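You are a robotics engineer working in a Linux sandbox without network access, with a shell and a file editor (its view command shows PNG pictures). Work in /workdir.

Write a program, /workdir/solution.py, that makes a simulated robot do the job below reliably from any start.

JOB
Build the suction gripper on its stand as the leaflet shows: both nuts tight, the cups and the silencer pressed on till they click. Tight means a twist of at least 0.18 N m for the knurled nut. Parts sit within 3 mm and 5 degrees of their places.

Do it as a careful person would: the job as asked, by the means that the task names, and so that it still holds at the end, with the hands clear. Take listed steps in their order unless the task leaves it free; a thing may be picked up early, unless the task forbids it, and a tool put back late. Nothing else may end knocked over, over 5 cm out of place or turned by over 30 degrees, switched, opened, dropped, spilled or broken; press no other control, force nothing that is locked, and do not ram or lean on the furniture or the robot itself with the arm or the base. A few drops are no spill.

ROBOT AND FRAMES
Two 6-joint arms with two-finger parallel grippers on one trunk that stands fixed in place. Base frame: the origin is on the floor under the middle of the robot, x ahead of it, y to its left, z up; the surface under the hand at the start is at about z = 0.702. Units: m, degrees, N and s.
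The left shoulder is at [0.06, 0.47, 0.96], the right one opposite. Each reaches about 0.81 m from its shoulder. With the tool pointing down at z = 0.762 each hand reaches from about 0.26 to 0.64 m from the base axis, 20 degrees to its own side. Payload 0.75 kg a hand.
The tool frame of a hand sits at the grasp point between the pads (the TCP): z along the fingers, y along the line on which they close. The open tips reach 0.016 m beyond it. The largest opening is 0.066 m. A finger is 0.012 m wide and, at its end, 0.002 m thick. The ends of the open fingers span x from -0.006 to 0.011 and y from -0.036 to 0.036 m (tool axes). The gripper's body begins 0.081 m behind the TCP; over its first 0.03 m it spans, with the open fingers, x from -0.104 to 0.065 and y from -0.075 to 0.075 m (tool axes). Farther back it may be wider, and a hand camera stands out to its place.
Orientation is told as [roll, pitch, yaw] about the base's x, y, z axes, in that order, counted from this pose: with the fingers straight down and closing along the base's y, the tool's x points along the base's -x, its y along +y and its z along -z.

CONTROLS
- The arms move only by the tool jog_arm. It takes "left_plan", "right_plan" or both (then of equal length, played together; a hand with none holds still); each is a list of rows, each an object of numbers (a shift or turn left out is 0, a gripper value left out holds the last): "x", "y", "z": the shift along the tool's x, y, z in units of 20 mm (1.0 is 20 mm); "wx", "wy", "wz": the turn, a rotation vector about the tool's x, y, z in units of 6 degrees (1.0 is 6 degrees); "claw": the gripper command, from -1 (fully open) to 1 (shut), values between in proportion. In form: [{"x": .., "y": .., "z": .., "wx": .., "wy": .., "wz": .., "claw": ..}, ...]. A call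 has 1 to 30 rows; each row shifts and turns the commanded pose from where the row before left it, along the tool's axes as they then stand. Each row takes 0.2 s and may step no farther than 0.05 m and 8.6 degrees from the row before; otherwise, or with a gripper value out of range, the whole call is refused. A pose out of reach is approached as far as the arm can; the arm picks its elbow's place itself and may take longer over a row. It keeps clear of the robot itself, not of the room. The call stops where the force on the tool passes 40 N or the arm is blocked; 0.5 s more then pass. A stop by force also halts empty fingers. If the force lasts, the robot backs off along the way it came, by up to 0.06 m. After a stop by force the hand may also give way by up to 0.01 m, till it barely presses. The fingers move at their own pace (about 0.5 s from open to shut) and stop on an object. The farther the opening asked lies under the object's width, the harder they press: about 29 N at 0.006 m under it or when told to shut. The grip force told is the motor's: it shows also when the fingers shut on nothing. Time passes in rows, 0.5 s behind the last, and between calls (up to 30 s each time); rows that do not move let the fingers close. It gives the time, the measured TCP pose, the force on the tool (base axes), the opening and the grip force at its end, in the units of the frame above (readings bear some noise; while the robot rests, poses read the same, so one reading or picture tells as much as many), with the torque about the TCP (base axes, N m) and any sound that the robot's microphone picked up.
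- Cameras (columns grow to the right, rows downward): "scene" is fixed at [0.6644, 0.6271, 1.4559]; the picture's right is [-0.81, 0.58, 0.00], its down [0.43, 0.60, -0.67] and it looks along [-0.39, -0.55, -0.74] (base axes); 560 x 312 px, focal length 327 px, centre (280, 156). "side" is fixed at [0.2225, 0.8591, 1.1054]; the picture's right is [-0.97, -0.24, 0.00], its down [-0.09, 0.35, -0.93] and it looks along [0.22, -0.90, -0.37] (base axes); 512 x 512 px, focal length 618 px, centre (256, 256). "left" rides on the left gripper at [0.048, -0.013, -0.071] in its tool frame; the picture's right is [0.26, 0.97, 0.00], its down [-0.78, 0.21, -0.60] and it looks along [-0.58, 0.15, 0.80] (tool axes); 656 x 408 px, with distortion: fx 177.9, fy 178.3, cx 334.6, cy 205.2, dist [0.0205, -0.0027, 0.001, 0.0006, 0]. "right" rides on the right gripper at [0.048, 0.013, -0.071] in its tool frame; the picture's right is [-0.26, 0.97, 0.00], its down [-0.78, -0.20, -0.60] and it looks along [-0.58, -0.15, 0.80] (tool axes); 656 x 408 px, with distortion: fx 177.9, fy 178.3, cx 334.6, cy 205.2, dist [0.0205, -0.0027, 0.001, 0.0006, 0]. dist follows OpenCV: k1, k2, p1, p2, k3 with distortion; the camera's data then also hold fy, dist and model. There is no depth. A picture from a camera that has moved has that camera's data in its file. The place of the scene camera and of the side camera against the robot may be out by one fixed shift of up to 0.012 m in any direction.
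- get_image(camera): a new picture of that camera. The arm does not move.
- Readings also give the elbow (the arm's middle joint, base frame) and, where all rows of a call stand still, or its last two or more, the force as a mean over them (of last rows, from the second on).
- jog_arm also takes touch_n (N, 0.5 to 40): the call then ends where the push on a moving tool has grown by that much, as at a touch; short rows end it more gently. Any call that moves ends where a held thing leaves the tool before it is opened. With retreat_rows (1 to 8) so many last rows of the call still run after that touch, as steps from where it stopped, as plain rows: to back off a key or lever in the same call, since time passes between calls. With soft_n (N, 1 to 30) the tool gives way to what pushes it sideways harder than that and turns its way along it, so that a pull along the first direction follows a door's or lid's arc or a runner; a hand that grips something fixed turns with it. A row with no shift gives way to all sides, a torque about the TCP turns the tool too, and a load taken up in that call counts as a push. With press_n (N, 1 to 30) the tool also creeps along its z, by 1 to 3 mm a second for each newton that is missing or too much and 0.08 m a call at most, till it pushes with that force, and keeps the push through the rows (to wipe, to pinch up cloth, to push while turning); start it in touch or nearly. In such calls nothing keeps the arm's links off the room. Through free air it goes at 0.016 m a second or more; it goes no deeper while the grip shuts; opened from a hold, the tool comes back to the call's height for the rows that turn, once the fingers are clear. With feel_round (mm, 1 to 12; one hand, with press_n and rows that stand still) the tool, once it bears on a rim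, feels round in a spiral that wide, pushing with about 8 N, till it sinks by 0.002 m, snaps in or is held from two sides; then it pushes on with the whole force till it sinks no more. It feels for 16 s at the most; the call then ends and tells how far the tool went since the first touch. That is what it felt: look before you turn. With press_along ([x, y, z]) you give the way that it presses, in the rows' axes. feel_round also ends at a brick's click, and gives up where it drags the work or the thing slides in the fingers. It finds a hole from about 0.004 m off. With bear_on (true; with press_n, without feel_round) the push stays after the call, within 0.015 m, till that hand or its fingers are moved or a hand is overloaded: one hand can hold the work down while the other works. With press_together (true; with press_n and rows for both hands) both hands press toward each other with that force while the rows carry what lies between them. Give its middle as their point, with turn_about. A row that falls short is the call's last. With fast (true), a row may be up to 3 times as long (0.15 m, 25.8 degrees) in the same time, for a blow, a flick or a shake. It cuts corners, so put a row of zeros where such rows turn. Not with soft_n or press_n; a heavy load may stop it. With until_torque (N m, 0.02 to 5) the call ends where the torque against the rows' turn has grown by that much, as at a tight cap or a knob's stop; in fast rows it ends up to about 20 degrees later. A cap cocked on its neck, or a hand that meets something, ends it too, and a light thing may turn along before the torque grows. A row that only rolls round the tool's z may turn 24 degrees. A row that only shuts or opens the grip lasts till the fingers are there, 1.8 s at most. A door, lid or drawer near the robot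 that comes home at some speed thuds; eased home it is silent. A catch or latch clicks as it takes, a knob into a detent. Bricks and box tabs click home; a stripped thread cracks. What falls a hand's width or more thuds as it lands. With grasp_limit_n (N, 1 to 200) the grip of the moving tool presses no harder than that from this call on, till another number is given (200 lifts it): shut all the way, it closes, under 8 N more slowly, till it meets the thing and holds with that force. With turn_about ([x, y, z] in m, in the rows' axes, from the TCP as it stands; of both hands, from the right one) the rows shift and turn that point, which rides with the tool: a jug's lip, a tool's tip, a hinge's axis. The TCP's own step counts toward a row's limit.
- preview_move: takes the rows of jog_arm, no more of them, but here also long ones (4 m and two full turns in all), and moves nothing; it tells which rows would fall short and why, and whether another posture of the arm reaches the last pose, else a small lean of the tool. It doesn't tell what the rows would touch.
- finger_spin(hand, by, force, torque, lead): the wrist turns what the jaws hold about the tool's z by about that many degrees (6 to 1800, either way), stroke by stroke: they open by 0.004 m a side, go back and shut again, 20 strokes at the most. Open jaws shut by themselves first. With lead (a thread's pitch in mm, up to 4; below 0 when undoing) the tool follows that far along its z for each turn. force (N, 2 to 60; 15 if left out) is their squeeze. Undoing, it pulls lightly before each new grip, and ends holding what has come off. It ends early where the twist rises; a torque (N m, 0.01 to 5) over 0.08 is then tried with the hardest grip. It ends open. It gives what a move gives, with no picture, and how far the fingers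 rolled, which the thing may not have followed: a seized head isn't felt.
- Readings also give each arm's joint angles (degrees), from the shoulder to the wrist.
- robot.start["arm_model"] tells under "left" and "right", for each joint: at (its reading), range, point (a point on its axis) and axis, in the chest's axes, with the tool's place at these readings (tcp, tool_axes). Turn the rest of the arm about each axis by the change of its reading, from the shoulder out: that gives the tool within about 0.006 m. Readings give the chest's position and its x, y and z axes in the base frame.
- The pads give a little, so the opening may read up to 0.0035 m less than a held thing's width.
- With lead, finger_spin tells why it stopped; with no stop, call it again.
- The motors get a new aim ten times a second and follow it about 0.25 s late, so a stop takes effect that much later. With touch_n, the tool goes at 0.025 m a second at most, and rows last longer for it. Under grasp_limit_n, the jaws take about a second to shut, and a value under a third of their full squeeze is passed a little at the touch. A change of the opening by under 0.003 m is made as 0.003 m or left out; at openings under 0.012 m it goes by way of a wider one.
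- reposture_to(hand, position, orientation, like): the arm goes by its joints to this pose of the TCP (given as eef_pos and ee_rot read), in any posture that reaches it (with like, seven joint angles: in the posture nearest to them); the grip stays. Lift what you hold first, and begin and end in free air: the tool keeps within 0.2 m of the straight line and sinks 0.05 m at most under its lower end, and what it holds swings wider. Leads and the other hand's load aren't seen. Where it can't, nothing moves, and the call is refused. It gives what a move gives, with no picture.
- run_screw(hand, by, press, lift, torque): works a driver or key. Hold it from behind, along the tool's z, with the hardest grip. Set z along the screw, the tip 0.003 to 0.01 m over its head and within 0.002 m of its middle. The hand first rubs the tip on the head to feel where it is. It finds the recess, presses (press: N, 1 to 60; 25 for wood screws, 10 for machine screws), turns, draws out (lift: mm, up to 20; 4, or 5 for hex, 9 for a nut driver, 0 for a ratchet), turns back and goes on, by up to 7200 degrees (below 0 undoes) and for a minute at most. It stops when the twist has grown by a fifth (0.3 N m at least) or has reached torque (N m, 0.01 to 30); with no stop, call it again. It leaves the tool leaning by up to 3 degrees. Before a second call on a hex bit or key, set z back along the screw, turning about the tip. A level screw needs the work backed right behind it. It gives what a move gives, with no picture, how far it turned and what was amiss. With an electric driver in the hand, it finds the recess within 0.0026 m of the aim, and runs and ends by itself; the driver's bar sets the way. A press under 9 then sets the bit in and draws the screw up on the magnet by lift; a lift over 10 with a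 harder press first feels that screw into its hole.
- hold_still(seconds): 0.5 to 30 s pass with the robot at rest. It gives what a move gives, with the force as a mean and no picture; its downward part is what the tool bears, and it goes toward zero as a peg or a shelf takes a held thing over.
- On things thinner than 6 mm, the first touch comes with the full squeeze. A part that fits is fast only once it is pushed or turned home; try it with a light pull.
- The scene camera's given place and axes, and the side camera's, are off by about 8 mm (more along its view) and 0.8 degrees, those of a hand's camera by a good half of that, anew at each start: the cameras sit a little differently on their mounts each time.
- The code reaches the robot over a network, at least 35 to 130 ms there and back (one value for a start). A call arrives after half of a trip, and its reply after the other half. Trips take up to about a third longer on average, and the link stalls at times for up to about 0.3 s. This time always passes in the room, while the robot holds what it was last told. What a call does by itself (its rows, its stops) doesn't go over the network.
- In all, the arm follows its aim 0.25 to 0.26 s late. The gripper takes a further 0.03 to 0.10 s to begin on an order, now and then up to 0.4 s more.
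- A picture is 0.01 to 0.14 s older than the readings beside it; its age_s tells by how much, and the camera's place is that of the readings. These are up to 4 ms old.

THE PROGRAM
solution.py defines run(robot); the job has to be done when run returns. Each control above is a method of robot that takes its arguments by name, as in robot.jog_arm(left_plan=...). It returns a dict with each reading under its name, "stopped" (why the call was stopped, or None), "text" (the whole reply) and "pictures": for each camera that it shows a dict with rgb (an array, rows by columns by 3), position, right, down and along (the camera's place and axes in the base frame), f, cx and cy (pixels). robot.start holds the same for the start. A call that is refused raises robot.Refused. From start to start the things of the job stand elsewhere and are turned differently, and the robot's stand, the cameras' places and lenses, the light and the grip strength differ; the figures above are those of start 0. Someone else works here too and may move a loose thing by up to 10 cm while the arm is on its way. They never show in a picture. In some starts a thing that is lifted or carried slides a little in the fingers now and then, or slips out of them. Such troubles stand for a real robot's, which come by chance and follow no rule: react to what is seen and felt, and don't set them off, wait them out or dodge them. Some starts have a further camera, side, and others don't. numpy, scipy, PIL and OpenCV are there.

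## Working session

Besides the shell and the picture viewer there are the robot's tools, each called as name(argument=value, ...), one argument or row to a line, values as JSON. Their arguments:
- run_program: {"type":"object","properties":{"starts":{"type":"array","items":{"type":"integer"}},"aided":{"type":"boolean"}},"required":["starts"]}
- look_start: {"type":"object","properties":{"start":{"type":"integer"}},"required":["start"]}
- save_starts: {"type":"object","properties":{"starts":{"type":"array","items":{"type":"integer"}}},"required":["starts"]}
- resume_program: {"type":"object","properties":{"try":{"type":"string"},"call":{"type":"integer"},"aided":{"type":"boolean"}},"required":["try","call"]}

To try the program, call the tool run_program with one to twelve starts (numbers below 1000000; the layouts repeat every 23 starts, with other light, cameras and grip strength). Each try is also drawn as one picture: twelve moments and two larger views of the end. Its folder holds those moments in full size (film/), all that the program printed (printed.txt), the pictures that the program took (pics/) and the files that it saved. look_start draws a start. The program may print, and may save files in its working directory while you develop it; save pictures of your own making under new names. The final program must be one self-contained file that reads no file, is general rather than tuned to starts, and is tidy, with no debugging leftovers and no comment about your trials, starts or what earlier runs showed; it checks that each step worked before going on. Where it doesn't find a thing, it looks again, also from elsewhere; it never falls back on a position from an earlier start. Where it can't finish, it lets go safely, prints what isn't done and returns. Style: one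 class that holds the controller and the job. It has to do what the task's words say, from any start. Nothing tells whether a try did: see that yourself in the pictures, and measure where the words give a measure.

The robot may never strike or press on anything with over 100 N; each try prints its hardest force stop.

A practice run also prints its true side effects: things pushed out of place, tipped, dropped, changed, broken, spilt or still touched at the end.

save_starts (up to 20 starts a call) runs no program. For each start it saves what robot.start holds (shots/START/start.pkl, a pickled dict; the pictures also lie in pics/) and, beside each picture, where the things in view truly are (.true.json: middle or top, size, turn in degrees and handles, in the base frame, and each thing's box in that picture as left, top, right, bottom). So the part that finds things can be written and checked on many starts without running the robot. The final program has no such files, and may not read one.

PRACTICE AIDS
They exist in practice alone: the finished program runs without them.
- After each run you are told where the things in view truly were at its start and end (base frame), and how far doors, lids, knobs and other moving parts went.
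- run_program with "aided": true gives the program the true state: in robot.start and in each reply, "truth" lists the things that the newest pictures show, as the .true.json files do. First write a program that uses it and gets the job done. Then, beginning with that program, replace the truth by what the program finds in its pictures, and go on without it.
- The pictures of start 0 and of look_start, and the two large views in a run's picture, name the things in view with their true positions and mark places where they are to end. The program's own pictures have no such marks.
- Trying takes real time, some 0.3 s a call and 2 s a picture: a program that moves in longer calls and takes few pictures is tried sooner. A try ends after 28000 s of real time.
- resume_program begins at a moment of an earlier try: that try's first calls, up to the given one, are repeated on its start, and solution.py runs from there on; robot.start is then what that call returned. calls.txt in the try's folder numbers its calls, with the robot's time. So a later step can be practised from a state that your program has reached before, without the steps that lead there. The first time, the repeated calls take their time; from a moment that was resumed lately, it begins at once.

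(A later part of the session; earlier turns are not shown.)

```bash
cd /workdir && cat src/f_control.py src/g_move.py x_common.py devrun.py mk.sh e6.py e7.py
```

```text
class GripperBuilder:
    """Tracks both arms and all parts from the hand cameras, and builds the gripper."""

    def __init__(self, robot):
        self.robot, self.things, self.cov, self.reply = robot, [], np.zeros((0, 0)), robot.start
        self.arms = [self.make_arm(name, side) for name, side in (('left', 1), ('right', -1))]
        self.read(robot.start)
        for arm in self.arms:
            arm.command = arm.q.copy()
            arm.nominal = arm.mount = inverse(arm.reading) @ camera_pose(robot.start['pictures'][arm.name])

    # ------------------------------------------------------------ what is known, and how well

    def allot(self, cov):
        """Gives six new places in the joint covariance of arms, cameras and things."""
        slots = len(self.cov) + np.arange(6)
        self.cov = np.pad(self.cov, (0, 6))
        self.cov[np.ix_(slots, slots)] = cov
        return slots

    def make_arm(self, name, side):
        start = self.robot.start
        return Record(name=name, side=side, held=None, q=None, claw=-1.0, offset=np.zeros(6), play=np.zeros(6),
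                      shoulder=np.add(start['chest position'], start['arm_model'][name]['point'][1]),
                      offset_slots=self.allot(np.diag(np.radians([1.2, 0.6, 0.6, 2.5, 2.0, 3.5]) ** 2)),
                      play_slots=self.allot(PLAY), mount_slots=self.allot(spread(4, 0.4)))

    def read(self, reply):
        self.reply = reply
        for arm in self.arms:
            roll, pitch, yaw = np.radians(reply[arm.name + '_ee_rot'])
            arm.reading = frame(spin(2, yaw) @ spin(1, pitch) @ spin(0, roll) @ DOWNWARD, reply[arm.name + '_eef_pos'])
            arm.width = reply[arm.name + '_grip_width']
            q = np.radians(np.delete(reply[arm.name + '_joint angles'], 2)) * [-arm.side, 1, 1, -arm.side, 1, -arm.side]
            if arm.q is not None:
                keep = np.exp(-norm(q - arm.q) / (40 * DEG))
                arm.play *= keep
                self.cov[arm.play_slots] *= keep
                self.cov[:, arm.play_slots] *= keep
                self.cov[np.ix_(arm.play_slots, arm.play_slots)] += PLAY * (1 - keep ** 2)
            arm.q = q

    def tool(self, arm):
        """Where the tool truly is."""
        told, true = linkage(arm.shoulder, np.array([arm.q, arm.q + arm.offset + arm.play])).T
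        return true @ inverse(told) @ arm.reading

    def joints(self, arm, T):
        """The joint readings at which the tool is truly at a pose."""
        return joint_angles(arm.shoulder, T) - arm.offset - arm.play

    def where(self, thing):
        return thing.T if thing.holder is None else self.tool(thing.holder) @ thing.T

    def middle(self, thing):
        return apply(self.where(thing), thing.shape.centre)

    def add(self, kind, T, cov):
        thing = Record(kind=kind, shape=SHAPES[kind], T=T, holder=None, seat=None, lost=False, slots=self.allot(cov))
        self.things.append(thing)
        return thing

    def reset(self, thing, T, cov, parent=None):
        """Starts a thing's estimate afresh, tied to that of a parent if it sits on one."""
        thing.T = T
        self.cov[thing.slots] = self.cov[:, thing.slots] = 0
        if parent is not None:
            carry = lever(np.eye(3), self.middle(thing) - self.middle(parent))
            self.cov[thing.slots] = carry @ self.cov[parent.slots]
            self.cov[:, thing.slots] = self.cov[:, parent.slots] @ carry.T
        self.cov[np.ix_(thing.slots, thing.slots)] += cov

    def sensitivity(self, arm, thing, centre):
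        """How each error moves a thing (or with None, the fingers) against an arm's camera."""
        H, tool = np.zeros((6, len(self.cov))), self.tool(arm)
        H[:, arm.mount_slots] = -lever(tool[:3, :3], centre - apply(tool, arm.mount[:3, 3]))
        if thing is not None:
            H[:, thing.slots] = lever(np.eye(3) if thing.holder is None else self.tool(thing.holder)[:3, :3], np.zeros(3))
            for carrier, sign in ((arm, -1), (thing.holder, 1)):
                if carrier is not None:
                    J = sign * jacobian(carrier.shoulder, carrier.q + carrier.offset, centre)
                    H[:, carrier.offset_slots] += J
                    H[:, carrier.play_slots] += J
        return H

    def absorb(self, H, prior, found):
        """Spreads what a fit has found over everything that is estimated."""
        gain = self.cov @ H.T @ np.linalg.inv(prior)
        self.cov -= gain @ (prior - found.cov) @ gain.T
        self.cov = (self.cov + self.cov.T) / 2
        change = gain @ found.step
        for arm in self.arms:
            arm.offset += change[arm.offset_slots]
            arm.play += change[arm.play_slots]
            arm.mount = twist(change[arm.mount_slots], arm.mount[:3, 3]) @ arm.mount
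        for thing in self.things:
            thing.T = twist(change[thing.slots], apply(thing.T, thing.shape.centre)) @ thing.T

    # ------------------------------------------------------------ looking

    def snap(self, arm, picture=None):
        picture = picture or self.robot.get_image(camera=arm.name)['pictures'][arm.name]
        arm.reading = camera_pose(picture) @ inverse(arm.nominal)
        view = make_view(picture, None)
        view.arm = arm
        return self.aim(view)

    def aim(self, view):
        """Gives a view of the present moment the best estimate of its camera's pose."""
        arm = view.arm
        view.T = self.tool(arm) @ arm.mount
        view.blinds = [(s, inverse(arm.mount) @ T) for s, T in fingers(arm.width)]
        return view

    def bodies(self, *but):
        return [(t.shape, self.where(t)) for t in self.things if not t.lost and all(t is not b for b in but)]

    def track(self, view, thing, least=0.6):
        """Fits a thing in a view and, if it is there, improves all estimates by that."""
        centre = self.middle(thing)
        H = self.sensitivity(view.arm, thing, centre)
        prior = H @ self.cov @ H.T + spread(0.15, 0.1)
        found = fit(view, [(thing.shape, self.where(thing))], self.bodies(thing), centre, prior)
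        found.good = found.count >= 20 and found.share >= least and found.step @ np.linalg.solve(prior, found.step) < 40
        if found.good:
            self.absorb(H, prior, found)
            self.aim(view)
        return found

    def calibrate(self, view):
        """Finds how a camera sits on its mount from the fingers in its picture."""
        arm, tool = view.arm, self.tool(view.arm)
        H = self.sensitivity(arm, None, view.T[:3, 3])
        prior = H @ self.cov @ H.T + spread(0.1, 0.05)
        view.blinds = []
        found = fit(view, [(s, tool @ T) for s, T in fingers(arm.width)], [], view.T[:3, 3], prior)
        if found.share > 0.75:
            self.absorb(H, prior, found)
        self.aim(view)
        return found.share > 0.75

    # ------------------------------------------------------------ moving

    def jog(self, arm, commands, **options):
        """Sends joint commands as rows, up to thirty a call; tells whether all of them ran."""
        for first in range(0, len(commands), 30):
            path = linkage(arm.shoulder, np.array([arm.command, *commands[first:first + 30]])).T
            rows = [dict(row_between(A, B), claw=arm.claw) for A, B in zip(path, path[1:])]
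            self.read(self.robot.jog_arm(**{arm.name + '_plan': rows}, **options))
            arm.command = np.array(commands[first:first + 30][-1])
            if self.reply['stopped'] or 'out of reach' in self.reply['text']:
                arm.command = arm.q.copy()
                return False
        return True

    def follow(self, arm, waypoints, pace=0.04, turn=8 * DEG, **options):
        """Takes the joint readings through waypoints, leading them by the slack that friction leaves."""
        here, commands = arm.q, []
        lead = np.clip(arm.command - arm.q, -DEAD_BAND, DEAD_BAND)
        arm.command = last = arm.q + np.where(DEAD_BAND > 0, lead, 0.4 * (arm.command - arm.q))
        for q in waypoints:
            lead = lead + (np.sign(q - here) * DEAD_BAND - lead) * np.clip(np.abs(q - here) / (0.12 * DEG) - 0.3, 0, 1)
            poses = linkage(arm.shoulder, np.linspace(last, q + lead, 9)).T
            steps = np.array([difference(B, A) for A, B in zip(poses, poses[1:])])
            count = int(8 * max(norm(steps[:, :3]).max() / pace, norm(steps[:, 3:]).max() / turn)) + 1
            commands += list(np.linspace(last, q + lead, count + 1)[1:])
            here, last = q, q + lead
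        return self.jog(arm, commands, **options)

    def line(self, arm, goal, pace=0.02, **options):
        """Moves the tool straight to a pose."""
        start = self.tool(arm)
        step = difference(goal, start)
        count = int(max(norm(step[:3]) / min(pace, 0.02), norm(step[3:]) / (7 * DEG))) + 1
        poses = np.array([twist(step * k / count, start[:3, 3]) @ start for k in range(count + 1)])
        q = self.joints(arm, poses)
        return self.follow(arm, q[1:] - q[0] + arm.q, pace * 2, **options)

    def grip(self, arm, opening, **options):
        arm.claw = float(np.clip(1 - 2 * opening / WIDEST, -1, 1))
        self.jog(arm, [arm.command], **options)

    def load(self, arm):
        """The points of a hand and of what it holds."""
        held = [part_points(arm.held.shape, arm.held.T)] if arm.held else []
        return np.vstack([hand_points(arm.width), *held])

    def travel(self, arm, goal, pace=0.03):
        """Takes the tool to a pose, lifting the arm at the shoulder as far as the way needs it."""
        ends = np.array([arm.q, self.joints(arm, goal)])
        bodies, points, best = self.bodies(arm.held), self.load(arm), None
        for lifts in sorted(product((0, 3, 6, 10, 15, 22), repeat=2), key=sum):
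            stops = np.array([ends[0], *(ends - np.outer(np.radians(lifts), np.eye(6)[1])), ends[1]])
            counts = np.abs(np.diff(stops, axis=0)) @ (1, 1, 0.7, 0.4, 0.4, 0.2) / (2 * DEG)
            path = np.vstack([np.linspace(a, b, int(n) + 2) for a, b, n in zip(stops, stops[1:], counts)])
            poses = linkage(arm.shoulder, path + arm.offset + arm.play).T
            gaps, places = clearance(poses, points, bodies), poses[:, :3, 3]
            wanted = np.minimum.reduce([gaps[k] - MM + 0.2 * norm(places - places[k]) for k in (0, -1)]).clip(None, 0.018)
            short = (wanted - gaps).max()
            if best is None or short < best[0] - MM / 2:
                best = short, stops
            if short <= 0:
                break
        stops = [q for q, before in zip(best[1][1:], best[1]) if np.abs(q - before).max() > 0]
        return self.follow(arm, stops, pace)

    def settle(self, arm, goal, within=0.5 * MM):
        """Moves the tool straight to a pose, and corrects by the readings what the soft joints leave."""
        for _ in range(4):
            miss = difference(goal, self.tool(arm))
            if norm(miss[:3]) < within and norm(miss[3:]) < within * 1500 * DEG:
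                return True
            if not self.line(arm, goal, 0.012):
                return False
        return True
KIND={'gripper manifold':'manifold','keeper plate':'keeper','suction stem':'stem','spacer':'spacer','green suction cup':'green','red suction cup':'red','orange suction cup':'orange','knurled nut':'nut'}
def tpose(t):
    k=KIND[t['name']]; c=np.array(t['centre']); R=spin(2,t['yaw']*DEG)
    if k in('manifold','keeper','stem','spacer') and t['tilt']<3: c[2]=t['foot_top_z'][0]; return frame(R,c-R@[.02*(k=='manifold'),0,0])
FLAT=lambda xy,yaw,z=.3: spread(np.array([xy,xy,z]),np.array([.05,.05,yaw]))
def within(b,arm,p,head=0,tilt=0):
    out=unit((p-arm.shoulder)*[1,1,0]); way=np.arctan2(out[1],out[0])
    for k in np.arange(0,0.4,0.01):
        T=pointing(p-out*k,head,tilt); T[:3,:3]=rotation(np.cross(out,UP)*k*3)@T[:3,:3]
        if leeway(b.joints(arm,T))>.04: return T
def look(b,arm,tag='',things=None,least=.6):
    b.robot.tag=tag; v=b.snap(arm); b.robot.tag=''; res=[]
    for t in things or [t for t in b.things if t.kind in('stand','manifold','keeper')]:
        r=b.track(v,t,least)
        if t.holder is not None and (not r.good or r.share<.8):
            keep=b.cov.copy(); b.cov[np.ix_(t.slots,t.slots)]+=spread(np.array([5,1,5]),np.array([2,9,2])); r=b.track(v,t,least); res.append('WIDE')
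            if not r.good: b.cov=keep
        res.append('%s %.2f/%d%s %s'%(t.kind,r.share,r.count,'' if r.good else ' BAD',np.round(r.step*SC,1)))
    print('  look',arm.name,tag,' | '.join(res)); return v
def park(b,arm): b.travel(arm,pointing((0.28,arm.side*0.45,0.98)))
def bearings(b):
    robot=b.robot
    for arm in b.arms: b.calibrate(b.snap(arm,robot.start['pictures'][arm.name]))
    L,R=b.arms; park(b,L); stand=None
    for arm in (R,L):
        s=arm.side; b.grip(arm,0.04); b.calibrate(b.snap(arm)); b.grip(arm,0.066)
        if stand is None:
            stand=b.add('stand',np.eye(4),FLAT(4,2)); stand.lost=True
            for x in (0.44,0.38,0.48):
                b.travel(arm,within(b,arm,np.array((x,s*.05,.93)),0,15*DEG)); v=b.snap(arm); res=[]
                for T in plate_guesses(v,stand.shape,TABLE):
                    stand.T=T; c=b.middle(stand); H=b.sensitivity(arm,stand,c)
                    r=fit(v,[(stand.shape,T)],[],c,H@b.cov@H.T+spread(.15,.1)); res.append((r.share*min(r.count,200),T))
                sc,T=max(res,key=lambda r:r[0]); print('stand',sc,T[:3,3])
                if sc>155: break
            stand.lost=False; b.reset(stand,T,FLAT(12,4)); b.track(v,stand)
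            leaf=b.add('leaflet',stand.T@frame(None,(0,.115,0)),FLAT(np.array(8),3))
        c=stand.T[:3,3]
        for off,head,tilt in(((0,s*.06,.19),0,0),((-.07,0,.15),-s*.9,15),((-.08,s*.1,.16),s*.6,20),((0,s*.08,.14),-s*1.6,0)):
            b.travel(arm,within(b,arm,c+off,head,tilt*DEG)); look(b,arm,'stand')
        print(arm.name,'offset',arm.offset/DEG,'stand',stand.T[:3,3]*1e3)
        if arm is R: park(b,R)
    for t in robot.start['truth']:
        T=tpose(t)
        if T is not None: b.add(KIND[t['name']],T,FLAT(4,1))
    return stand
def of(b,kind): return [t for t in b.things if t.kind==kind]
def state(b,arm,label):
    r=b.reply; print('  %s: z %.1f F %s M %s w %.1f gf %.1f stop %s %s'%(label,b.tool(arm)[2,3]*1e3,np.array(r[arm.name+'_wrist_force']),np.array(r[arm.name+'_moment']),arm.width*1e3,r[arm.name+'_grip_force'],r['stopped'],{k:v for k,v in r.items() if not k.startswith(('left','right','chest','time','text','pict','stopped','truth'))}))
def grasps(h,betas,pinch,x=0): return pointing((x,0,h),0,np.radians(betas))@frame(None,-np.array(pinch)*MM)
def costs(b,arm,P,G,turns,opening,bodies,rise=.04):
    T=P@frame(spin(2,turns))[None]@G[:,None]; tilt=np.arccos(np.clip(-T[...,2,2],-1,1))
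    lee=np.minimum(leeway(b.joints(arm,T)),leeway(b.joints(arm,shifted(T,UP*rise))))
    ok=(lee>2*DEG)&(tilt<62*DEG); gap=np.full(ok.shape,-1.)
    if ok.any(): gap[ok]=clearance(T[ok],hand_points(opening),bodies)
    return np.where(gap>.5*MM,3*MM/np.maximum(gap,1e-4)+3*DEG/np.maximum(lee,1e-3)+tilt**2,np.inf),T
def plan(b,thing,goal,G,turns,opening,arms=None,opening2=None):
    best=(np.inf,)
    for arm in arms or b.arms:
        c1,T1=costs(b,arm,thing.T,G,turns,opening,b.bodies(thing)); c2,T2=costs(b,arm,goal,G,turns,opening2 or opening,b.bodies(thing))
        tot=c1.min(1)+c2.min(1); k=tot.argmin()
        if tot[k]<best[0]: best=(tot[k],arm,k,frame(spin(2,turns[c1[k].argmin()]))@G[k],turns[c2[k].argmin()]-turns[c1[k].argmin()])
    print(' plan',thing.kind,best[0],*( [best[1].name,best[2]] if len(best)>1 else [])); return best[1:]
def pick(b,arm,thing,G,opening,rise,limit=None,squeeze=0):
    other=b.arms[arm is b.arms[0]]
    if abs(b.tool(other)[1,3])<.4: park(b,other)
    b.grip(arm,opening); b.travel(arm,thing.T@G@frame(None,(0,0,-.06))); look(b,arm,'pre',[thing])
    b.line(arm,thing.T@G@frame(None,(0,0,-.025))); look(b,arm,'pre2',[thing])
    b.settle(arm,thing.T@G,1*MM); print('  miss',difference(thing.T@G,b.tool(arm))*SC); state(b,arm,'open')
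    b.grip(arm,squeeze,**({'grasp_limit_n':limit} if limit else {})); state(b,arm,'shut')
    b.reset(thing,inverse(b.tool(arm))@thing.T,spread(1.2,3)); thing.holder=arm; arm.held=thing; look(b,arm,'shut',[thing]); T0=thing.T
    b.cov[np.ix_(thing.slots,thing.slots)]+=spread(1,3)
    b.line(arm,shifted(b.tool(arm),UP*rise),.008); state(b,arm,'lifted'); look(b,arm,'held',[thing]); print('  slid',difference(thing.T,T0)*SC)
def hover(b,arm,thing,goal,refs,gap,rounds=4):
    def aim(g): return shifted(goal(),UP*g)@inverse(thing.T)
    b.travel(arm,aim(gap+.02),.02); look(b,arm,'over',[thing,*refs])
    for k in range(rounds):
        g=gap+(.006 if k==0 else 0)
        b.line(arm,aim(g),.008); look(b,arm,'hover',[thing,*refs]); e=difference(shifted(goal(),UP*g),b.where(thing))*SC; print('  hover err',e)
        if k and norm(e[:2])<1: break
def feel(b,arm,thing,goal,n,width=4,rows=3):
    way=-b.tool(arm)[2,:3]; t0=b.reply['time_s']; b.robot.tag='feel'
    b.read(b.robot.jog_arm(**{arm.name+'_plan':[dict(claw=arm.claw)]*rows},press_n=n,press_along=way.tolist(),**({'feel_round':width} if width else {}))); arm.command=arm.q.copy()
    print('  FEEL %.1fs'%(b.reply['time_s']-t0),[l for l in b.reply['text'].split('\n') if not l.startswith(('left','right','chest','time'))]); state(b,arm,'felt'); print('   err',difference(goal(),b.where(thing))*SC)
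def release(b,arm,thing,opening,refs):
    T=b.where(thing); b.grip(arm,opening); thing.holder=arm.held=None; b.reset(thing,T,spread(3,3)); state(b,arm,'opened')
    b.line(arm,b.tool(arm)@frame(None,(0,0,-.05)),.012); look(b,arm,'after',[*refs,thing])


# ---- development harness
import pickle, time, os, sys, traceback
np.set_printoptions(suppress=True, linewidth=200, precision=2)
SC = np.array([1e3] * 3 + [1 / DEG] * 3)
class Tap:
    def __init__(s, robot): s._r = robot; s.start = robot.start; s.Refused = robot.Refused; s.log = []; s.tag = ''; s.truth = robot.start.get('truth')
    def __getattr__(s, name):
        def call(**kw):
            r = getattr(s._r, name)(**kw); s.log.append(dict(name=name, kw=kw, r=r, tag=s.tag))
            if r.get('truth'): s.truth = r['truth']
            return r
        return call
    def save(s): pickle.dump((s.start, s.log), open('tap.pkl', 'wb'))
def run(robot):
    tap = Tap(robot); t0 = time.time(); out = sys.stdout; sys.stdout = open('log.txt', 'w', buffering=1)
    try: experiment(tap)
    except Exception: print(traceback.format_exc()); print(traceback.format_exc()[-400:], file=out)
    sys.stdout = out; tap.save(); print('calls', len(tap.log), 'real', round(time.time() - t0), 'cpu', round(time.process_time()))
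#!/bin/bash
# mk.sh [experiment.py] : builds solution.py
cd /workdir
if [ -n "$1" ]; then cat src/[a-y]_*.py devrun.py "$@" > solution.py; else cat src/[a-z]_*.py > solution.py; fi
python3 -c "import ast;ast.parse(open('solution.py').read())" && wc -l solution.py
TURNS=np.arange(24)*15*DEG
def experiment(robot):
    b=GripperBuilder(robot); stand=bearings(b); L,R=b.arms
    m=of(b,'manifold')[0]; goal=lambda:stand.T@frame(None,(0,0,.030))
    b.travel(L,within(b,L,m.T[:3,3]+(0,0,.18))); look(b,L,'man',[m])
    G=np.array([frame(spin(2,f))@g for f in(0,np.pi) for g in grasps(.013,np.arange(-40,51,10),(3,0,9),.02*np.cos(f))])
    arm,k,G,_=plan(b,m,goal(),G,np.zeros(1),.066,[L])
    pick(b,arm,m,G,.066,.05)
    hover(b,arm,m,goal,[stand],.020)
    feel(b,arm,m,goal,6); look(b,arm,'down',[m,stand])
    release(b,arm,m,.066,[stand]); print('placed',difference(goal(),m.T)*SC)
    b.reset(m,goal(),spread(np.array([.3,.3,.1]),np.array([.05,.05,.3])),stand)
    b.travel(L,within(b,L,stand.T[:3,3]+(0,.05,.17))); look(b,L,'check')
    stems=of(b,'stem'); b.travel(L,within(b,L,stems[2].T[:3,3]+(0,-.05,.19))); look(b,L,'stems',stems)
    for i,(st,seat,betas) in enumerate(zip(stems,[(50,17),(50,-17),(0,17),(0,-17),(-50,17),(-50,-17)],([0,10,-10,20],[30,40],[0,10,-10],[45],[-30],[0]))):
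        G=grasps(.052,np.array(betas),(3,0,8)); P=lambda:m.T@frame(None,(seat[0]*MM,seat[1]*MM,.004))
        res=plan(b,st,P(),G,TURNS,.024,[L])
        if not res: continue
        arm,k,G,turn=res; goal=lambda:P()@frame(spin(2,turn))
        pick(b,arm,st,G,.024,.04)
        hover(b,arm,st,goal,[m],.021)
        feel(b,arm,st,goal,6,3); look(b,arm,'down',[st,m])
        release(b,arm,st,.024,[m]); print('placed',difference(goal(),st.T)*SC)
        b.line(arm,shifted(b.tool(arm),UP*.02))
def experiment(robot):
    b=GripperBuilder(robot); L,R=b.arms; park(b,R); KP=np.array([90,265,227,30,65,10.])
    b.grip(L,0)
    for p,tilt in(((0.31,0.10),0),((0.32,0.10),40)):
        out=unit(np.array([*p,0])-L.shoulder*[1,1,0]); head=np.arctan2(out[1],out[0])
        b.travel(L,pointing((*p,0.76),head,tilt*DEG))
        b.line(L,shifted(b.tool(L),-UP*.06),.005,touch_n=4); state(b,L,'touch'); print(b.reply['text'][-400:])
        b.line(L,shifted(b.tool(L),UP*.012)); b.line(L,shifted(b.tool(L),-UP*.010),.003)
        base=L.command.copy(); J=jacobian(L.shoulder,L.q,apply(b.tool(L),(0,0,.016)))[:3]; side=np.cross(UP,out); robot.tag='press'
        for f in [(0,0,5),(0,0,10),(0,0,15),(0,0,20),(0,0,26),(4,0,26),(8,0,26),(12,0,26),(0,0,26),(-6,0,26),(-12,0,26),(0,0,26),(0,4,26),(0,8,26),(0,0,26),(0,-4,26),(0,-8,26),(0,0,26),(0,0,15),(0,0,5),(0,0,0)]:
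            q=base+J.T@(out*f[0]+side*f[1]-UP*f[2])/KP; b.jog(L,[q]*5); W=np.array(b.reply['left_wrist_force']); P=apply(b.tool(L),(0,0,.016))
            print(f,'F',np.array([W@out,W@side,W[2]]),'tip',np.array([P@out,P@side,P[2]])*1e3,'lead',(L.command-L.q)/DEG,b.reply['stopped'])
        robot.tag=''; b.line(L,shifted(b.tool(L),UP*.04))
```

```bash
cd /workdir && cat dev.py vdev.py show.py ident.py calib.py fake.py t12.py; nproc; free -m
```

```text
import json, pickle, glob, numpy as np, cv2
from scipy.spatial.transform import Rotation as Rot
def loadpic(path):
    d=json.load(open(path.replace('.png','.json')))
    d={k:(np.array(v) if isinstance(v,list) else v) for k,v in d.items()}
    d['rgb']=cv2.imread(path)[:,:,::-1].copy(); return d
def proj(p,X):
    R=np.array([p['right'],p['down'],p['along']]); c=(np.asarray(X)-p['position'])@R.T
    z=np.where(c[...,2]>1e-3,c[...,2],np.nan); x=c[...,0]/z; y=c[...,1]/z
    if 'dist' in p:
        k1,k2,p1,p2,k3=p['dist']; r=x*x+y*y; r=np.where(r<6,r,np.nan); g=1+k1*r+k2*r*r
        x,y=x*g+2*p1*x*y+p2*(r+2*x*x), y*g+p1*(r+2*y*y)+2*p2*x*y
    return np.stack([p['f']*x+p['cx'],p.get('fy',p['f'])*y+p['cy']],-1)
def ortho(p,z,x0,x1,y0,y1,res):
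    xs=np.arange(x1,x0,-res); ys=np.arange(y1,y0,-res)
    X,Y=np.meshgrid(xs,ys,indexing='ij')
    uv=np.nan_to_num(proj(p,np.stack([X,Y,0*X+z],-1)),nan=-10).astype(np.float32)
    return cv2.remap(p['rgb'],uv[...,0],uv[...,1],cv2.INTER_CUBIC)
def gam(im,g=0.7): return (255*(im/255.)**g).astype(np.uint8)
def truth(s):
    return json.load(open(f'/workdir/shots/{s%23}/pics/000_scene.true.json'))['things']
def sheet(ims,cols,path='v/a.png',s=1.0,labels=None,g=0.7):
    out=[]
    for i,im in enumerate(ims):
        im=cv2.resize(gam(im,g)[:,:,::-1],None,fx=s,fy=s,interpolation=cv2.INTER_CUBIC if s>1 else cv2.INTER_AREA).copy()
        cv2.putText(im,str(labels[i] if labels else i),(4,18),0,0.55,(0,255,255),1); out.append(im)
    H=max(o.shape[0] for o in out); W=max(o.shape[1] for o in out)
    out=[cv2.copyMakeBorder(o,0,H-o.shape[0],0,W-o.shape[1],0) for o in out]
    while len(out)%cols: out.append(out[0]*0)
    cv2.imwrite(path,np.vstack([np.hstack(out[i:i+cols]) for i in range(0,len(out),cols)]))
def log(run): return pickle.load(open(f'runs/{run}/log.pkl','rb'))
def K(p): return np.array([[p['f'],0,p['cx']],[0,p.get('fy',p['f']),p['cy']],[0,0,1.]])
def setpose(p,rv,tv):
    R=cv2.Rodrigues(rv)[0]; q=dict(p); q['position']=(-R.T@tv).ravel(); q['right'],q['down'],q['along']=R; return q
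def grid(im,x0,x1,y0,y1,res,step=0.01):
    im=im.copy()
    for x in np.arange(np.ceil(x0/step),np.floor(x1/step)+1):
        for y in np.arange(np.ceil(y0/step),np.floor(y1/step)+1):
            c=(int(round((y1-y*step)/res)),int(round((x1-x*step)/res)))
            big=(x%5==0 and y%5==0)
            cv2.circle(im,c,2 if big else 1,(255,0,0) if big else (255,255,0),-1)
    return im
def pnp(p,X,uv):
    R=np.array([p['right'],p['down'],p['along']]); rv=cv2.Rodrigues(R)[0]; tv=(-R@p['position']).reshape(3,1)
    ok,rv,tv=cv2.solvePnP(np.array(X,float),np.array(uv,float),K(p),p.get('dist',np.zeros(5)),rv,tv,True); return setpose(p,rv,tv)
def back(q,uv,z):
    n=cv2.undistortPoints(np.array(uv,float).reshape(-1,1,2),K(q),q.get('dist',np.zeros(5))).reshape(-1,2)
    d=n[:,:1]*q['right']+n[:,1:]*q['down']+q['along']; return q['position']+d*((z-q['position'][2])/d[:,2:])
def plot(series,title='',W=480,H=320,lines=False,equal=False):
    im=np.full((H,W,3),255,np.uint8); X=np.concatenate([np.ravel(s[0]) for s in series]); Y=np.concatenate([np.ravel(s[1]) for s in series])
    lo=np.array([X.min(),Y.min()]); hi=np.array([X.max(),Y.max()]); pad=(hi-lo)*.06+1e-9; lo-=pad; hi+=pad
    px=lambda x,y:(int((x-lo[0])/(hi[0]-lo[0])*W),int(H-(y-lo[1])/(hi[1]-lo[1])*H))
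    for k in (0,1):
        st=10**np.floor(np.log10((hi[k]-lo[k])/2)); st*=2 if (hi[k]-lo[k])/st>10 else 1
        for v in np.arange(np.ceil(lo[k]/st),hi[k]/st)*st:
            a,b=(px(v,lo[1]),px(v,hi[1])) if k==0 else (px(lo[0],v),px(hi[0],v))
            cv2.line(im,a,b,(120,)*3 if abs(v)<1e-9 else (225,)*3,1); cv2.putText(im,'%g'%round(v,6),(a[0]+2,a[1]-3),0,.38,(0,0,0),1)
    C=[(220,0,0),(0,150,0),(0,0,230),(200,120,0),(160,0,160),(0,160,160)]
    for i,(x,y) in enumerate(series):
        P=[px(a,b) for a,b in zip(x,y)]
        for p in P: cv2.circle(im,p,2,C[i%6],-1)
        if lines: cv2.polylines(im,[np.array(P)],False,C[i%6],1)
    cv2.putText(im,title,(60,14),0,.5,(0,0,0),1); return im
import os,sys,time,pickle,glob,json
os.environ.setdefault('OMP_NUM_THREADS','1'); os.environ.setdefault('OPENBLAS_NUM_THREADS','1')
for f in sorted(glob.glob('/workdir/src/[a-e]_*.py')): exec(compile(open(f).read(),f,'exec'))
from dev import sheet,log,gam,truth,loadpic
np.set_printoptions(suppress=True,linewidth=220,precision=2)
def rpose(r,h):
    a=np.array(r[h+'_ee_rot'])*DEG; return frame(spin(2,a[2])@spin(1,a[1])@spin(0,a[0])@np.diag([-1.,1,-1]),r[h+'_eef_pos'])
def draw(view,bodies,others=[],s=3,crop=True,edges=None,pad=12):
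    e=edges or visible_edges(view,bodies,others)
    im=np.clip(view.rgb*190,0,255).astype(np.uint8)
    lo,hi=np.zeros(2,int),np.array(im.shape[1::-1])
    if crop and len(e.pixels): lo=np.maximum(e.pixels.min(0)-pad,0).astype(int); hi=np.minimum(e.pixels.max(0)+pad,hi).astype(int)
    if s>20: s=s/max(hi-lo)
    im=cv2.resize(im[lo[1]:hi[1],lo[0]:hi[0]],None,fx=s,fy=s,interpolation=cv2.INTER_CUBIC)
    for i,u in enumerate(e.pixels):
        ok=e.found[i] if hasattr(e,'found') else True
        cv2.circle(im,tuple(np.rint(((u-lo+.5)*s-.5)*8).astype(int)),8,(0,255,0) if ok else (255,0,255),-1,cv2.LINE_AA,3)
    return im
def blinds(mount,w):
    return [(FINGERS[s],inverse(mount)@frame(None,(0,s*w/2,0))) for s in(1,-1)]
def mounts(L):
    out={}
    for h in('left','right'):
        its=[l for l in L if l['kind']=='pic' and l['tag']=='claw' and l['h']==h and l['r'][h+'_grip_width']>0.02]
        M0=inverse(rpose(its[0]['r'],h))@camera_pose(its[0]['pic']); M=M0; cov=spread(4,.4)
        for l in its:
            v=make_view(l['pic'],M); w=l['r'][h+'_grip_width']
            r=fit(v,[(FINGERS[s],frame(None,(0,s*w/2,0))) for s in(1,-1)],[],M[:3,3],cov)
            if r.share>.8: M=inverse(r.motion)@M; cov=r.cov*1.5
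        out[h]=M
    return out
SC=np.array([1e3]*3+[1/DEG]*3)
for f in ['']: exec(compile(''.join(open(f).read() for f in sorted(glob.glob('/workdir/src/[f-y]_*.py'))),'cls','exec'))
def tap(run): return pickle.load(open(f'/workdir/runs/{run}/tap.pkl','rb'))
def pics(run,tag=None): return [(list(l['r']['pictures'].values())[0]) for l in tap(run)[1] if l['name']=='get_image' and (tag is None or l['tag'] in tag)]
KIND={'gripper manifold':'manifold','keeper plate':'keeper','suction stem':'stem','spacer':'spacer','green suction cup':'green','red suction cup':'red','orange suction cup':'orange','knurled nut':'nut'}
def tpose(t):
    k=KIND[t['name']]; c=np.array(t['centre']); R=spin(2,t['yaw']*DEG)
    if k in('manifold','keeper','stem','spacer') and t['tilt']<3: c[2]=t['foot_top_z'][0]; return frame(R,c-R@[.02*(k=='manifold'),0,0])
def replay(run,each=None):
    st,L=tap(run); b=GripperBuilder(Record(start=st)); arms={a.name:a for a in b.arms}; views=[]
    for a in b.arms: b.calibrate(b.snap(a,st['pictures'][a.name]))
    for t in st['truth']:
        if KIND[t['name']] in('manifold','keeper'): b.add(KIND[t['name']],tpose(t),spread(np.array([.4,.4,.2]),np.array([.02,.02,.3])))
    def see(a,p,tag):
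        v=b.snap(a,p); b.calibrate(v); v.res=[b.track(v,t) for t in b.things]; v.q=a.q; v.reading=a.reading; v.width=a.width; v.tag=tag
        if tag!='claw': views.append(v)
    for a in b.arms: see(a,st['pictures'][a.name],'start')
    for l in L:
        if l['name']=='get_image': h=l['kw']['camera']; see(arms[h],l['r']['pictures'][h],l['tag'])
        else: b.read(l['r'])
    for v in views:
        a=v.arm; a.q,a.reading,a.width,a.play=v.q,v.reading,v.width,np.zeros(6); b.aim(v)
    return b,views
def ortho(v,z,x0,x1,y0,y1,res):
    X,Y=np.meshgrid(np.arange(x1,x0,-res),np.arange(y1,y0,-res),indexing='ij'); P=np.stack([X,Y,0*X+z],-1); uv=project(v,P)
    return np.clip(sample(v.rgb,uv)*190*in_picture(v,uv)[...,None],0,255).astype(np.uint8)
def mosaic(V,z,x0,x1,y0,y1,res):
    X,Y=np.meshgrid(np.arange(x1,x0,-res),np.arange(y1,y0,-res),indexing='ij'); P=np.stack([X,Y,0*X+z],-1); best=np.full(X.shape,9.); out=np.zeros(X.shape+(3,),np.float32)
    for v in V:
        uv=project(v,P); S=P[::4,::4]; hid=hidden(v,S.reshape(-1,3),[(s,v.T@T) for s,T in v.blinds]).reshape(S.shape[:2])
        hid=cv2.resize(cv2.dilate(hid.astype(np.uint8),np.ones((3,3))),X.shape[::-1])>0
        d=norm(P-v.T[:3,3])**2/(v.T[2,3]-z)+9*(hid|~in_picture(v,uv)); m=d<best; out[m]=sample(v.rgb,uv)[m]; best[m]=d[m]
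    return np.clip(out*200,0,255).astype(np.uint8)
from vdev import *
def show(run,tags,s=.8,cols=3,sl=slice(None),crop=None):
    L=[l for l in tap(run)[1] if l['name']=='get_image' and (tags is None or l['tag'] in tags)][sl]
    ims=[list(l['r']['pictures'].values())[0]['rgb'] for l in L]
    if crop: ims=[i[crop[1]:crop[3],crop[0]:crop[2]] for i in ims]
    sheet(ims,cols,s=s,labels=[f"{i} {l['tag']}" for i,l in enumerate(L)],g=.8)
if __name__=='__main__': eval('show('+sys.argv[1]+')')
from vdev import *
def series(run):
    st,L=tap(run); b=GripperBuilder(Record(start=st)); out=[]
    cmd={a.name:a.reading.copy() for a in b.arms}
    for l in L:
        if l['name']=='get_image': continue
        r=l['r']; b.read(r)
        for a in b.arms:
            rows=l['kw'].get(a.name+'_plan')
            if not rows: continue
            qs=[joint_angles(a.shoulder,cmd[a.name])]
            for row in rows:
                cmd[a.name]=cmd[a.name]@frame(rotation(np.array([row.get(k,0) for k in('wx','wy','wz')])*6*DEG),np.array([row.get(k,0) for k in'xyz'])*.02); qs.append(joint_angles(a.shoulder,cmd[a.name]))
            W=np.r_[r[a.name+'_wrist_force'],r[a.name+'_moment']]; J=jacobian(a.shoulder,a.q,a.reading[:3,3]); q=joint_angles(a.shoulder,a.reading)
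            out.append(Record(arm=a.name,q=q,q0=a.q,cmd=qs[-1],qs=np.array(qs),tau=-J.T@W,J=J,W=W,gf=r[a.name+'_grip_force'],t=r['time_s'],stop=r['stopped'],text=r['text']))
            if r['stopped'] or 'out of reach' in r['text']: cmd[a.name]=a.reading.copy()
    return out
if __name__=='__main__':
    from dev import plot
    P=[[] for j in range(6)]
    for run in('007_start0','007_start4','007_start9'):
        S=[s for s in series(run) if s.arm=='left']
        E=np.array([s.cmd-s.q for s in S]); T=np.array([s.tau for s in S])
        for j in range(6): P[j].append((E[:,j]/DEG,T[:,j]))
        print([np.polyfit(E[:,j],T[:,j],1).round(2) for j in range(6)])
    sheet([plot(p) for p in P],3,g=1)
from vdev import *
from scipy.spatial import cKDTree
def measure(v,B,others,span,width):
    e=visible_edges(v,B,others)
    if len(e.points)<5: return None
    places,strength=edge_peaks(edge_steps(v,e,span))
    pick=np.argmax(np.sqrt(strength)*np.exp(-.5*(places/(1.5*width))**2),1); rows=np.arange(len(pick))
    e.miss=places[rows,pick]; sure=np.minimum(strength[rows,pick],3)/3
    e.w=sure*np.maximum(1-(e.miss/(2*width))**2,0)**2/.25; e.found=(sure>0)&(abs(e.miss)<1)
    return e
def allpts(v,B):
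    eye=v.T[:3,3]; return np.vstack([apply(T,outline(s,(eye-T[:3,3])@T[:3,:3])[:,:3]) for s,T in B])
def calib(items,make,P,sig,groups,gcov,widths=(3,2,1.5,1,.8,.8),centre=None,verbose=True):
    """items: Records(view,group,...); make(P,item)->(bodies,others); the camera of each group gets a twist about item.centre"""
    names=list(sig); P0=dict(P); n=len(names); G=len(groups)
    for width in widths:
        H=np.zeros((n+6*G,)*2); g=np.zeros(n+6*G); tot=0; ss=0; cnt=0
        cache={}
        for it in items:
            B,O=make(P,it); v=it.view; k=it.group
            v.T=inverse(twist(groups[k],it.centre))@it.T0
            e=measure(v,B,O,int(2*width+2),width); it.e=e
            if e is None: continue
            J=np.zeros((len(e.w),n+6))
            for j,name in enumerate(names):
                Q=dict(P); Q[name]+=0.01
                pts=allpts(v,make(Q,it)[0]); d,i=cKDTree(pts).query(e.points)
                J[:,j]=np.where(d<1e-4,((pts[i]-e.points)*e.slopes).sum(1)/0.01,0)
            M=twist(groups[k],it.centre); s=e.slopes@M[:3,:3].T
            J[:,n:]=np.c_[s,np.cross((e.points-it.centre)@M[:3,:3].T,s)]
            idx=np.r_[np.arange(n),n+6*k+np.arange(6)]
            H[np.ix_(idx,idx)]+=J.T@(J*e.w[:,None]); g[idx]+=J.T@(e.w*e.miss); tot+=len(e.w); cnt+=e.found.sum(); ss+=(e.miss[e.found]**2).sum()
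        for j,name in enumerate(names): H[j,j]+=1/sig[name]**2; g[j]-=(P[name]-P0[name])/sig[name]**2
        pr=np.linalg.inv(gcov)
        for k in range(G): s=slice(n+6*k,n+6*k+6); H[s,s]+=pr; g[s]-=pr@groups[k]
        d=np.linalg.solve(H,g)
        for j,name in enumerate(names): P[name]+=d[j]
        groups+=d[n:].reshape(-1,6)
        if verbose: print(width,'share %.3f rms %.3f'%(cnt/tot,np.sqrt(ss/cnt)),{k:round(float(P[k]),2) for k in names})
    C=np.linalg.inv(H); print('sd',{k:round(float(np.sqrt(C[j,j])),2) for j,k in enumerate(names)})
    return P
# kinematic stand-in, only to catch coding errors
from vdev import *
class Fake:
    class Refused(Exception): pass
    def __init__(s,n):
        s.start=pickle.load(open(f'/workdir/shots/{n}/start.pkl','rb')); s.start['truth']=truth(n); s.T={h:rpose(s.start,h) for h in('left','right')}; s.w={h:.066 for h in s.T}
    def reply(s):
        from scipy.spatial.transform import Rotation as Rot
        r=dict(stopped=None,text='',time_s=0)
        for h,sd in(('left',1),('right',-1)):
            T=s.T[h]; q=joint_angles(np.array([.06,.47*sd,.96]),T)*[-sd,1,1,-sd,1,-sd]/DEG
            r.update({h+'_eef_pos':T[:3,3].copy(),h+'_ee_rot':Rot.from_matrix(T[:3,:3]@DOWNWARD).as_euler('xyz',True),h+'_joint angles':np.insert(q,2,0),h+'_grip_width':s.w[h],h+'_wrist_force':[0,0,0],h+'_moment':[0,0,0],h+'_grip_force':0})
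        return r
    def jog_arm(s,**kw):
        for h in s.T:
            for r in kw.get(h+'_plan',[]):
                d=np.array([r.get(k,0) for k in('x','y','z')])*.02; w=np.array([r.get(k,0) for k in('wx','wy','wz')])*6*DEG
                assert norm(d)<=.05 and norm(w)<=8.6*DEG,(d,w); s.T[h]=s.T[h]@frame(rotation(w),d); s.w[h]=(1-r['claw'])*.033
        return s.reply()
    def get_image(s,camera):
        p=dict(s.start['pictures'][camera]); C=s.T[camera]@inverse(rpose(s.start,camera))@camera_pose(p)
        p.update(position=C[:3,3],right=C[:3,0],down=C[:3,1],along=C[:3,2]); return dict(pictures={camera:p})
if __name__=='__main__':
    os.chdir('/tmp'); g={}; exec(open('/workdir/solution.py').read(),g)
    for n in map(int,sys.argv[1:]): g['run'](Fake(n))
from calib import *
import functools
D=pickle.load(open('/tmp/D2.pkl','rb'))
def cached(f):
    g=functools.lru_cache(100)(lambda t:f(Record(**dict(t)))); return lambda P:g(tuple(P.items()))
leaf=cached(lambda p:shape(block([(x,h*np.cos(p.a*DEG)+t*np.sin(p.a*DEG),h*np.sin(p.a*DEG)-t*np.cos(p.a*DEG)+p.z) for x in(-p.w,p.w) for t in(0,2) for h in(0,p.H)],'metal',True,6)))
off={1:(-36,120,2.5),4:(30,120,1),5:(8,118,0),6:(2,120,-1.5),7:(6,128,0),8:(-12,120,-1.5),9:(15,115,-2.5),10:(-34,116,0),11:(58,125,-2)}
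items=[];T={}
for k,(s,o) in enumerate(off.items()):
    d=D[s]; T[s]=d.T['stand']@frame(spin(2,o[2]*DEG),(o[0]*MM,o[1]*MM,0))
    for i in (4,5,6,7,8,9,10,11): v=Record(**vars(d.V[i])); items.append(Record(view=v,T0=v.T.copy(),centre=T[s][:3,3],group=k,s=s,O=[(t.shape,t.T) for t in d.things]))
import sys
P=dict(w=210,H=297,a=float(sys.argv[1]),z=2)
make=lambda P,it:([(leaf(P),T[it.s])],it.O)
g=np.zeros((len(T),6)); calib(items,make,P,dict(w=3,H=10,a=5),g,spread(np.array([9,9,.3]),np.array([.05,.05,2])),widths=(8,6,5,3,3,2,2,1.5,1.2))
print(g*SC)
sheet([draw(i.view,None,s=1,crop=False,edges=i.e) for i in items[8:16] if i.e],3,g=1,s=.8)
2
               total        used        free      shared  buff/cache   available
Mem:            3984         329        3685          13         187        3655
Swap:              0           0           0
```

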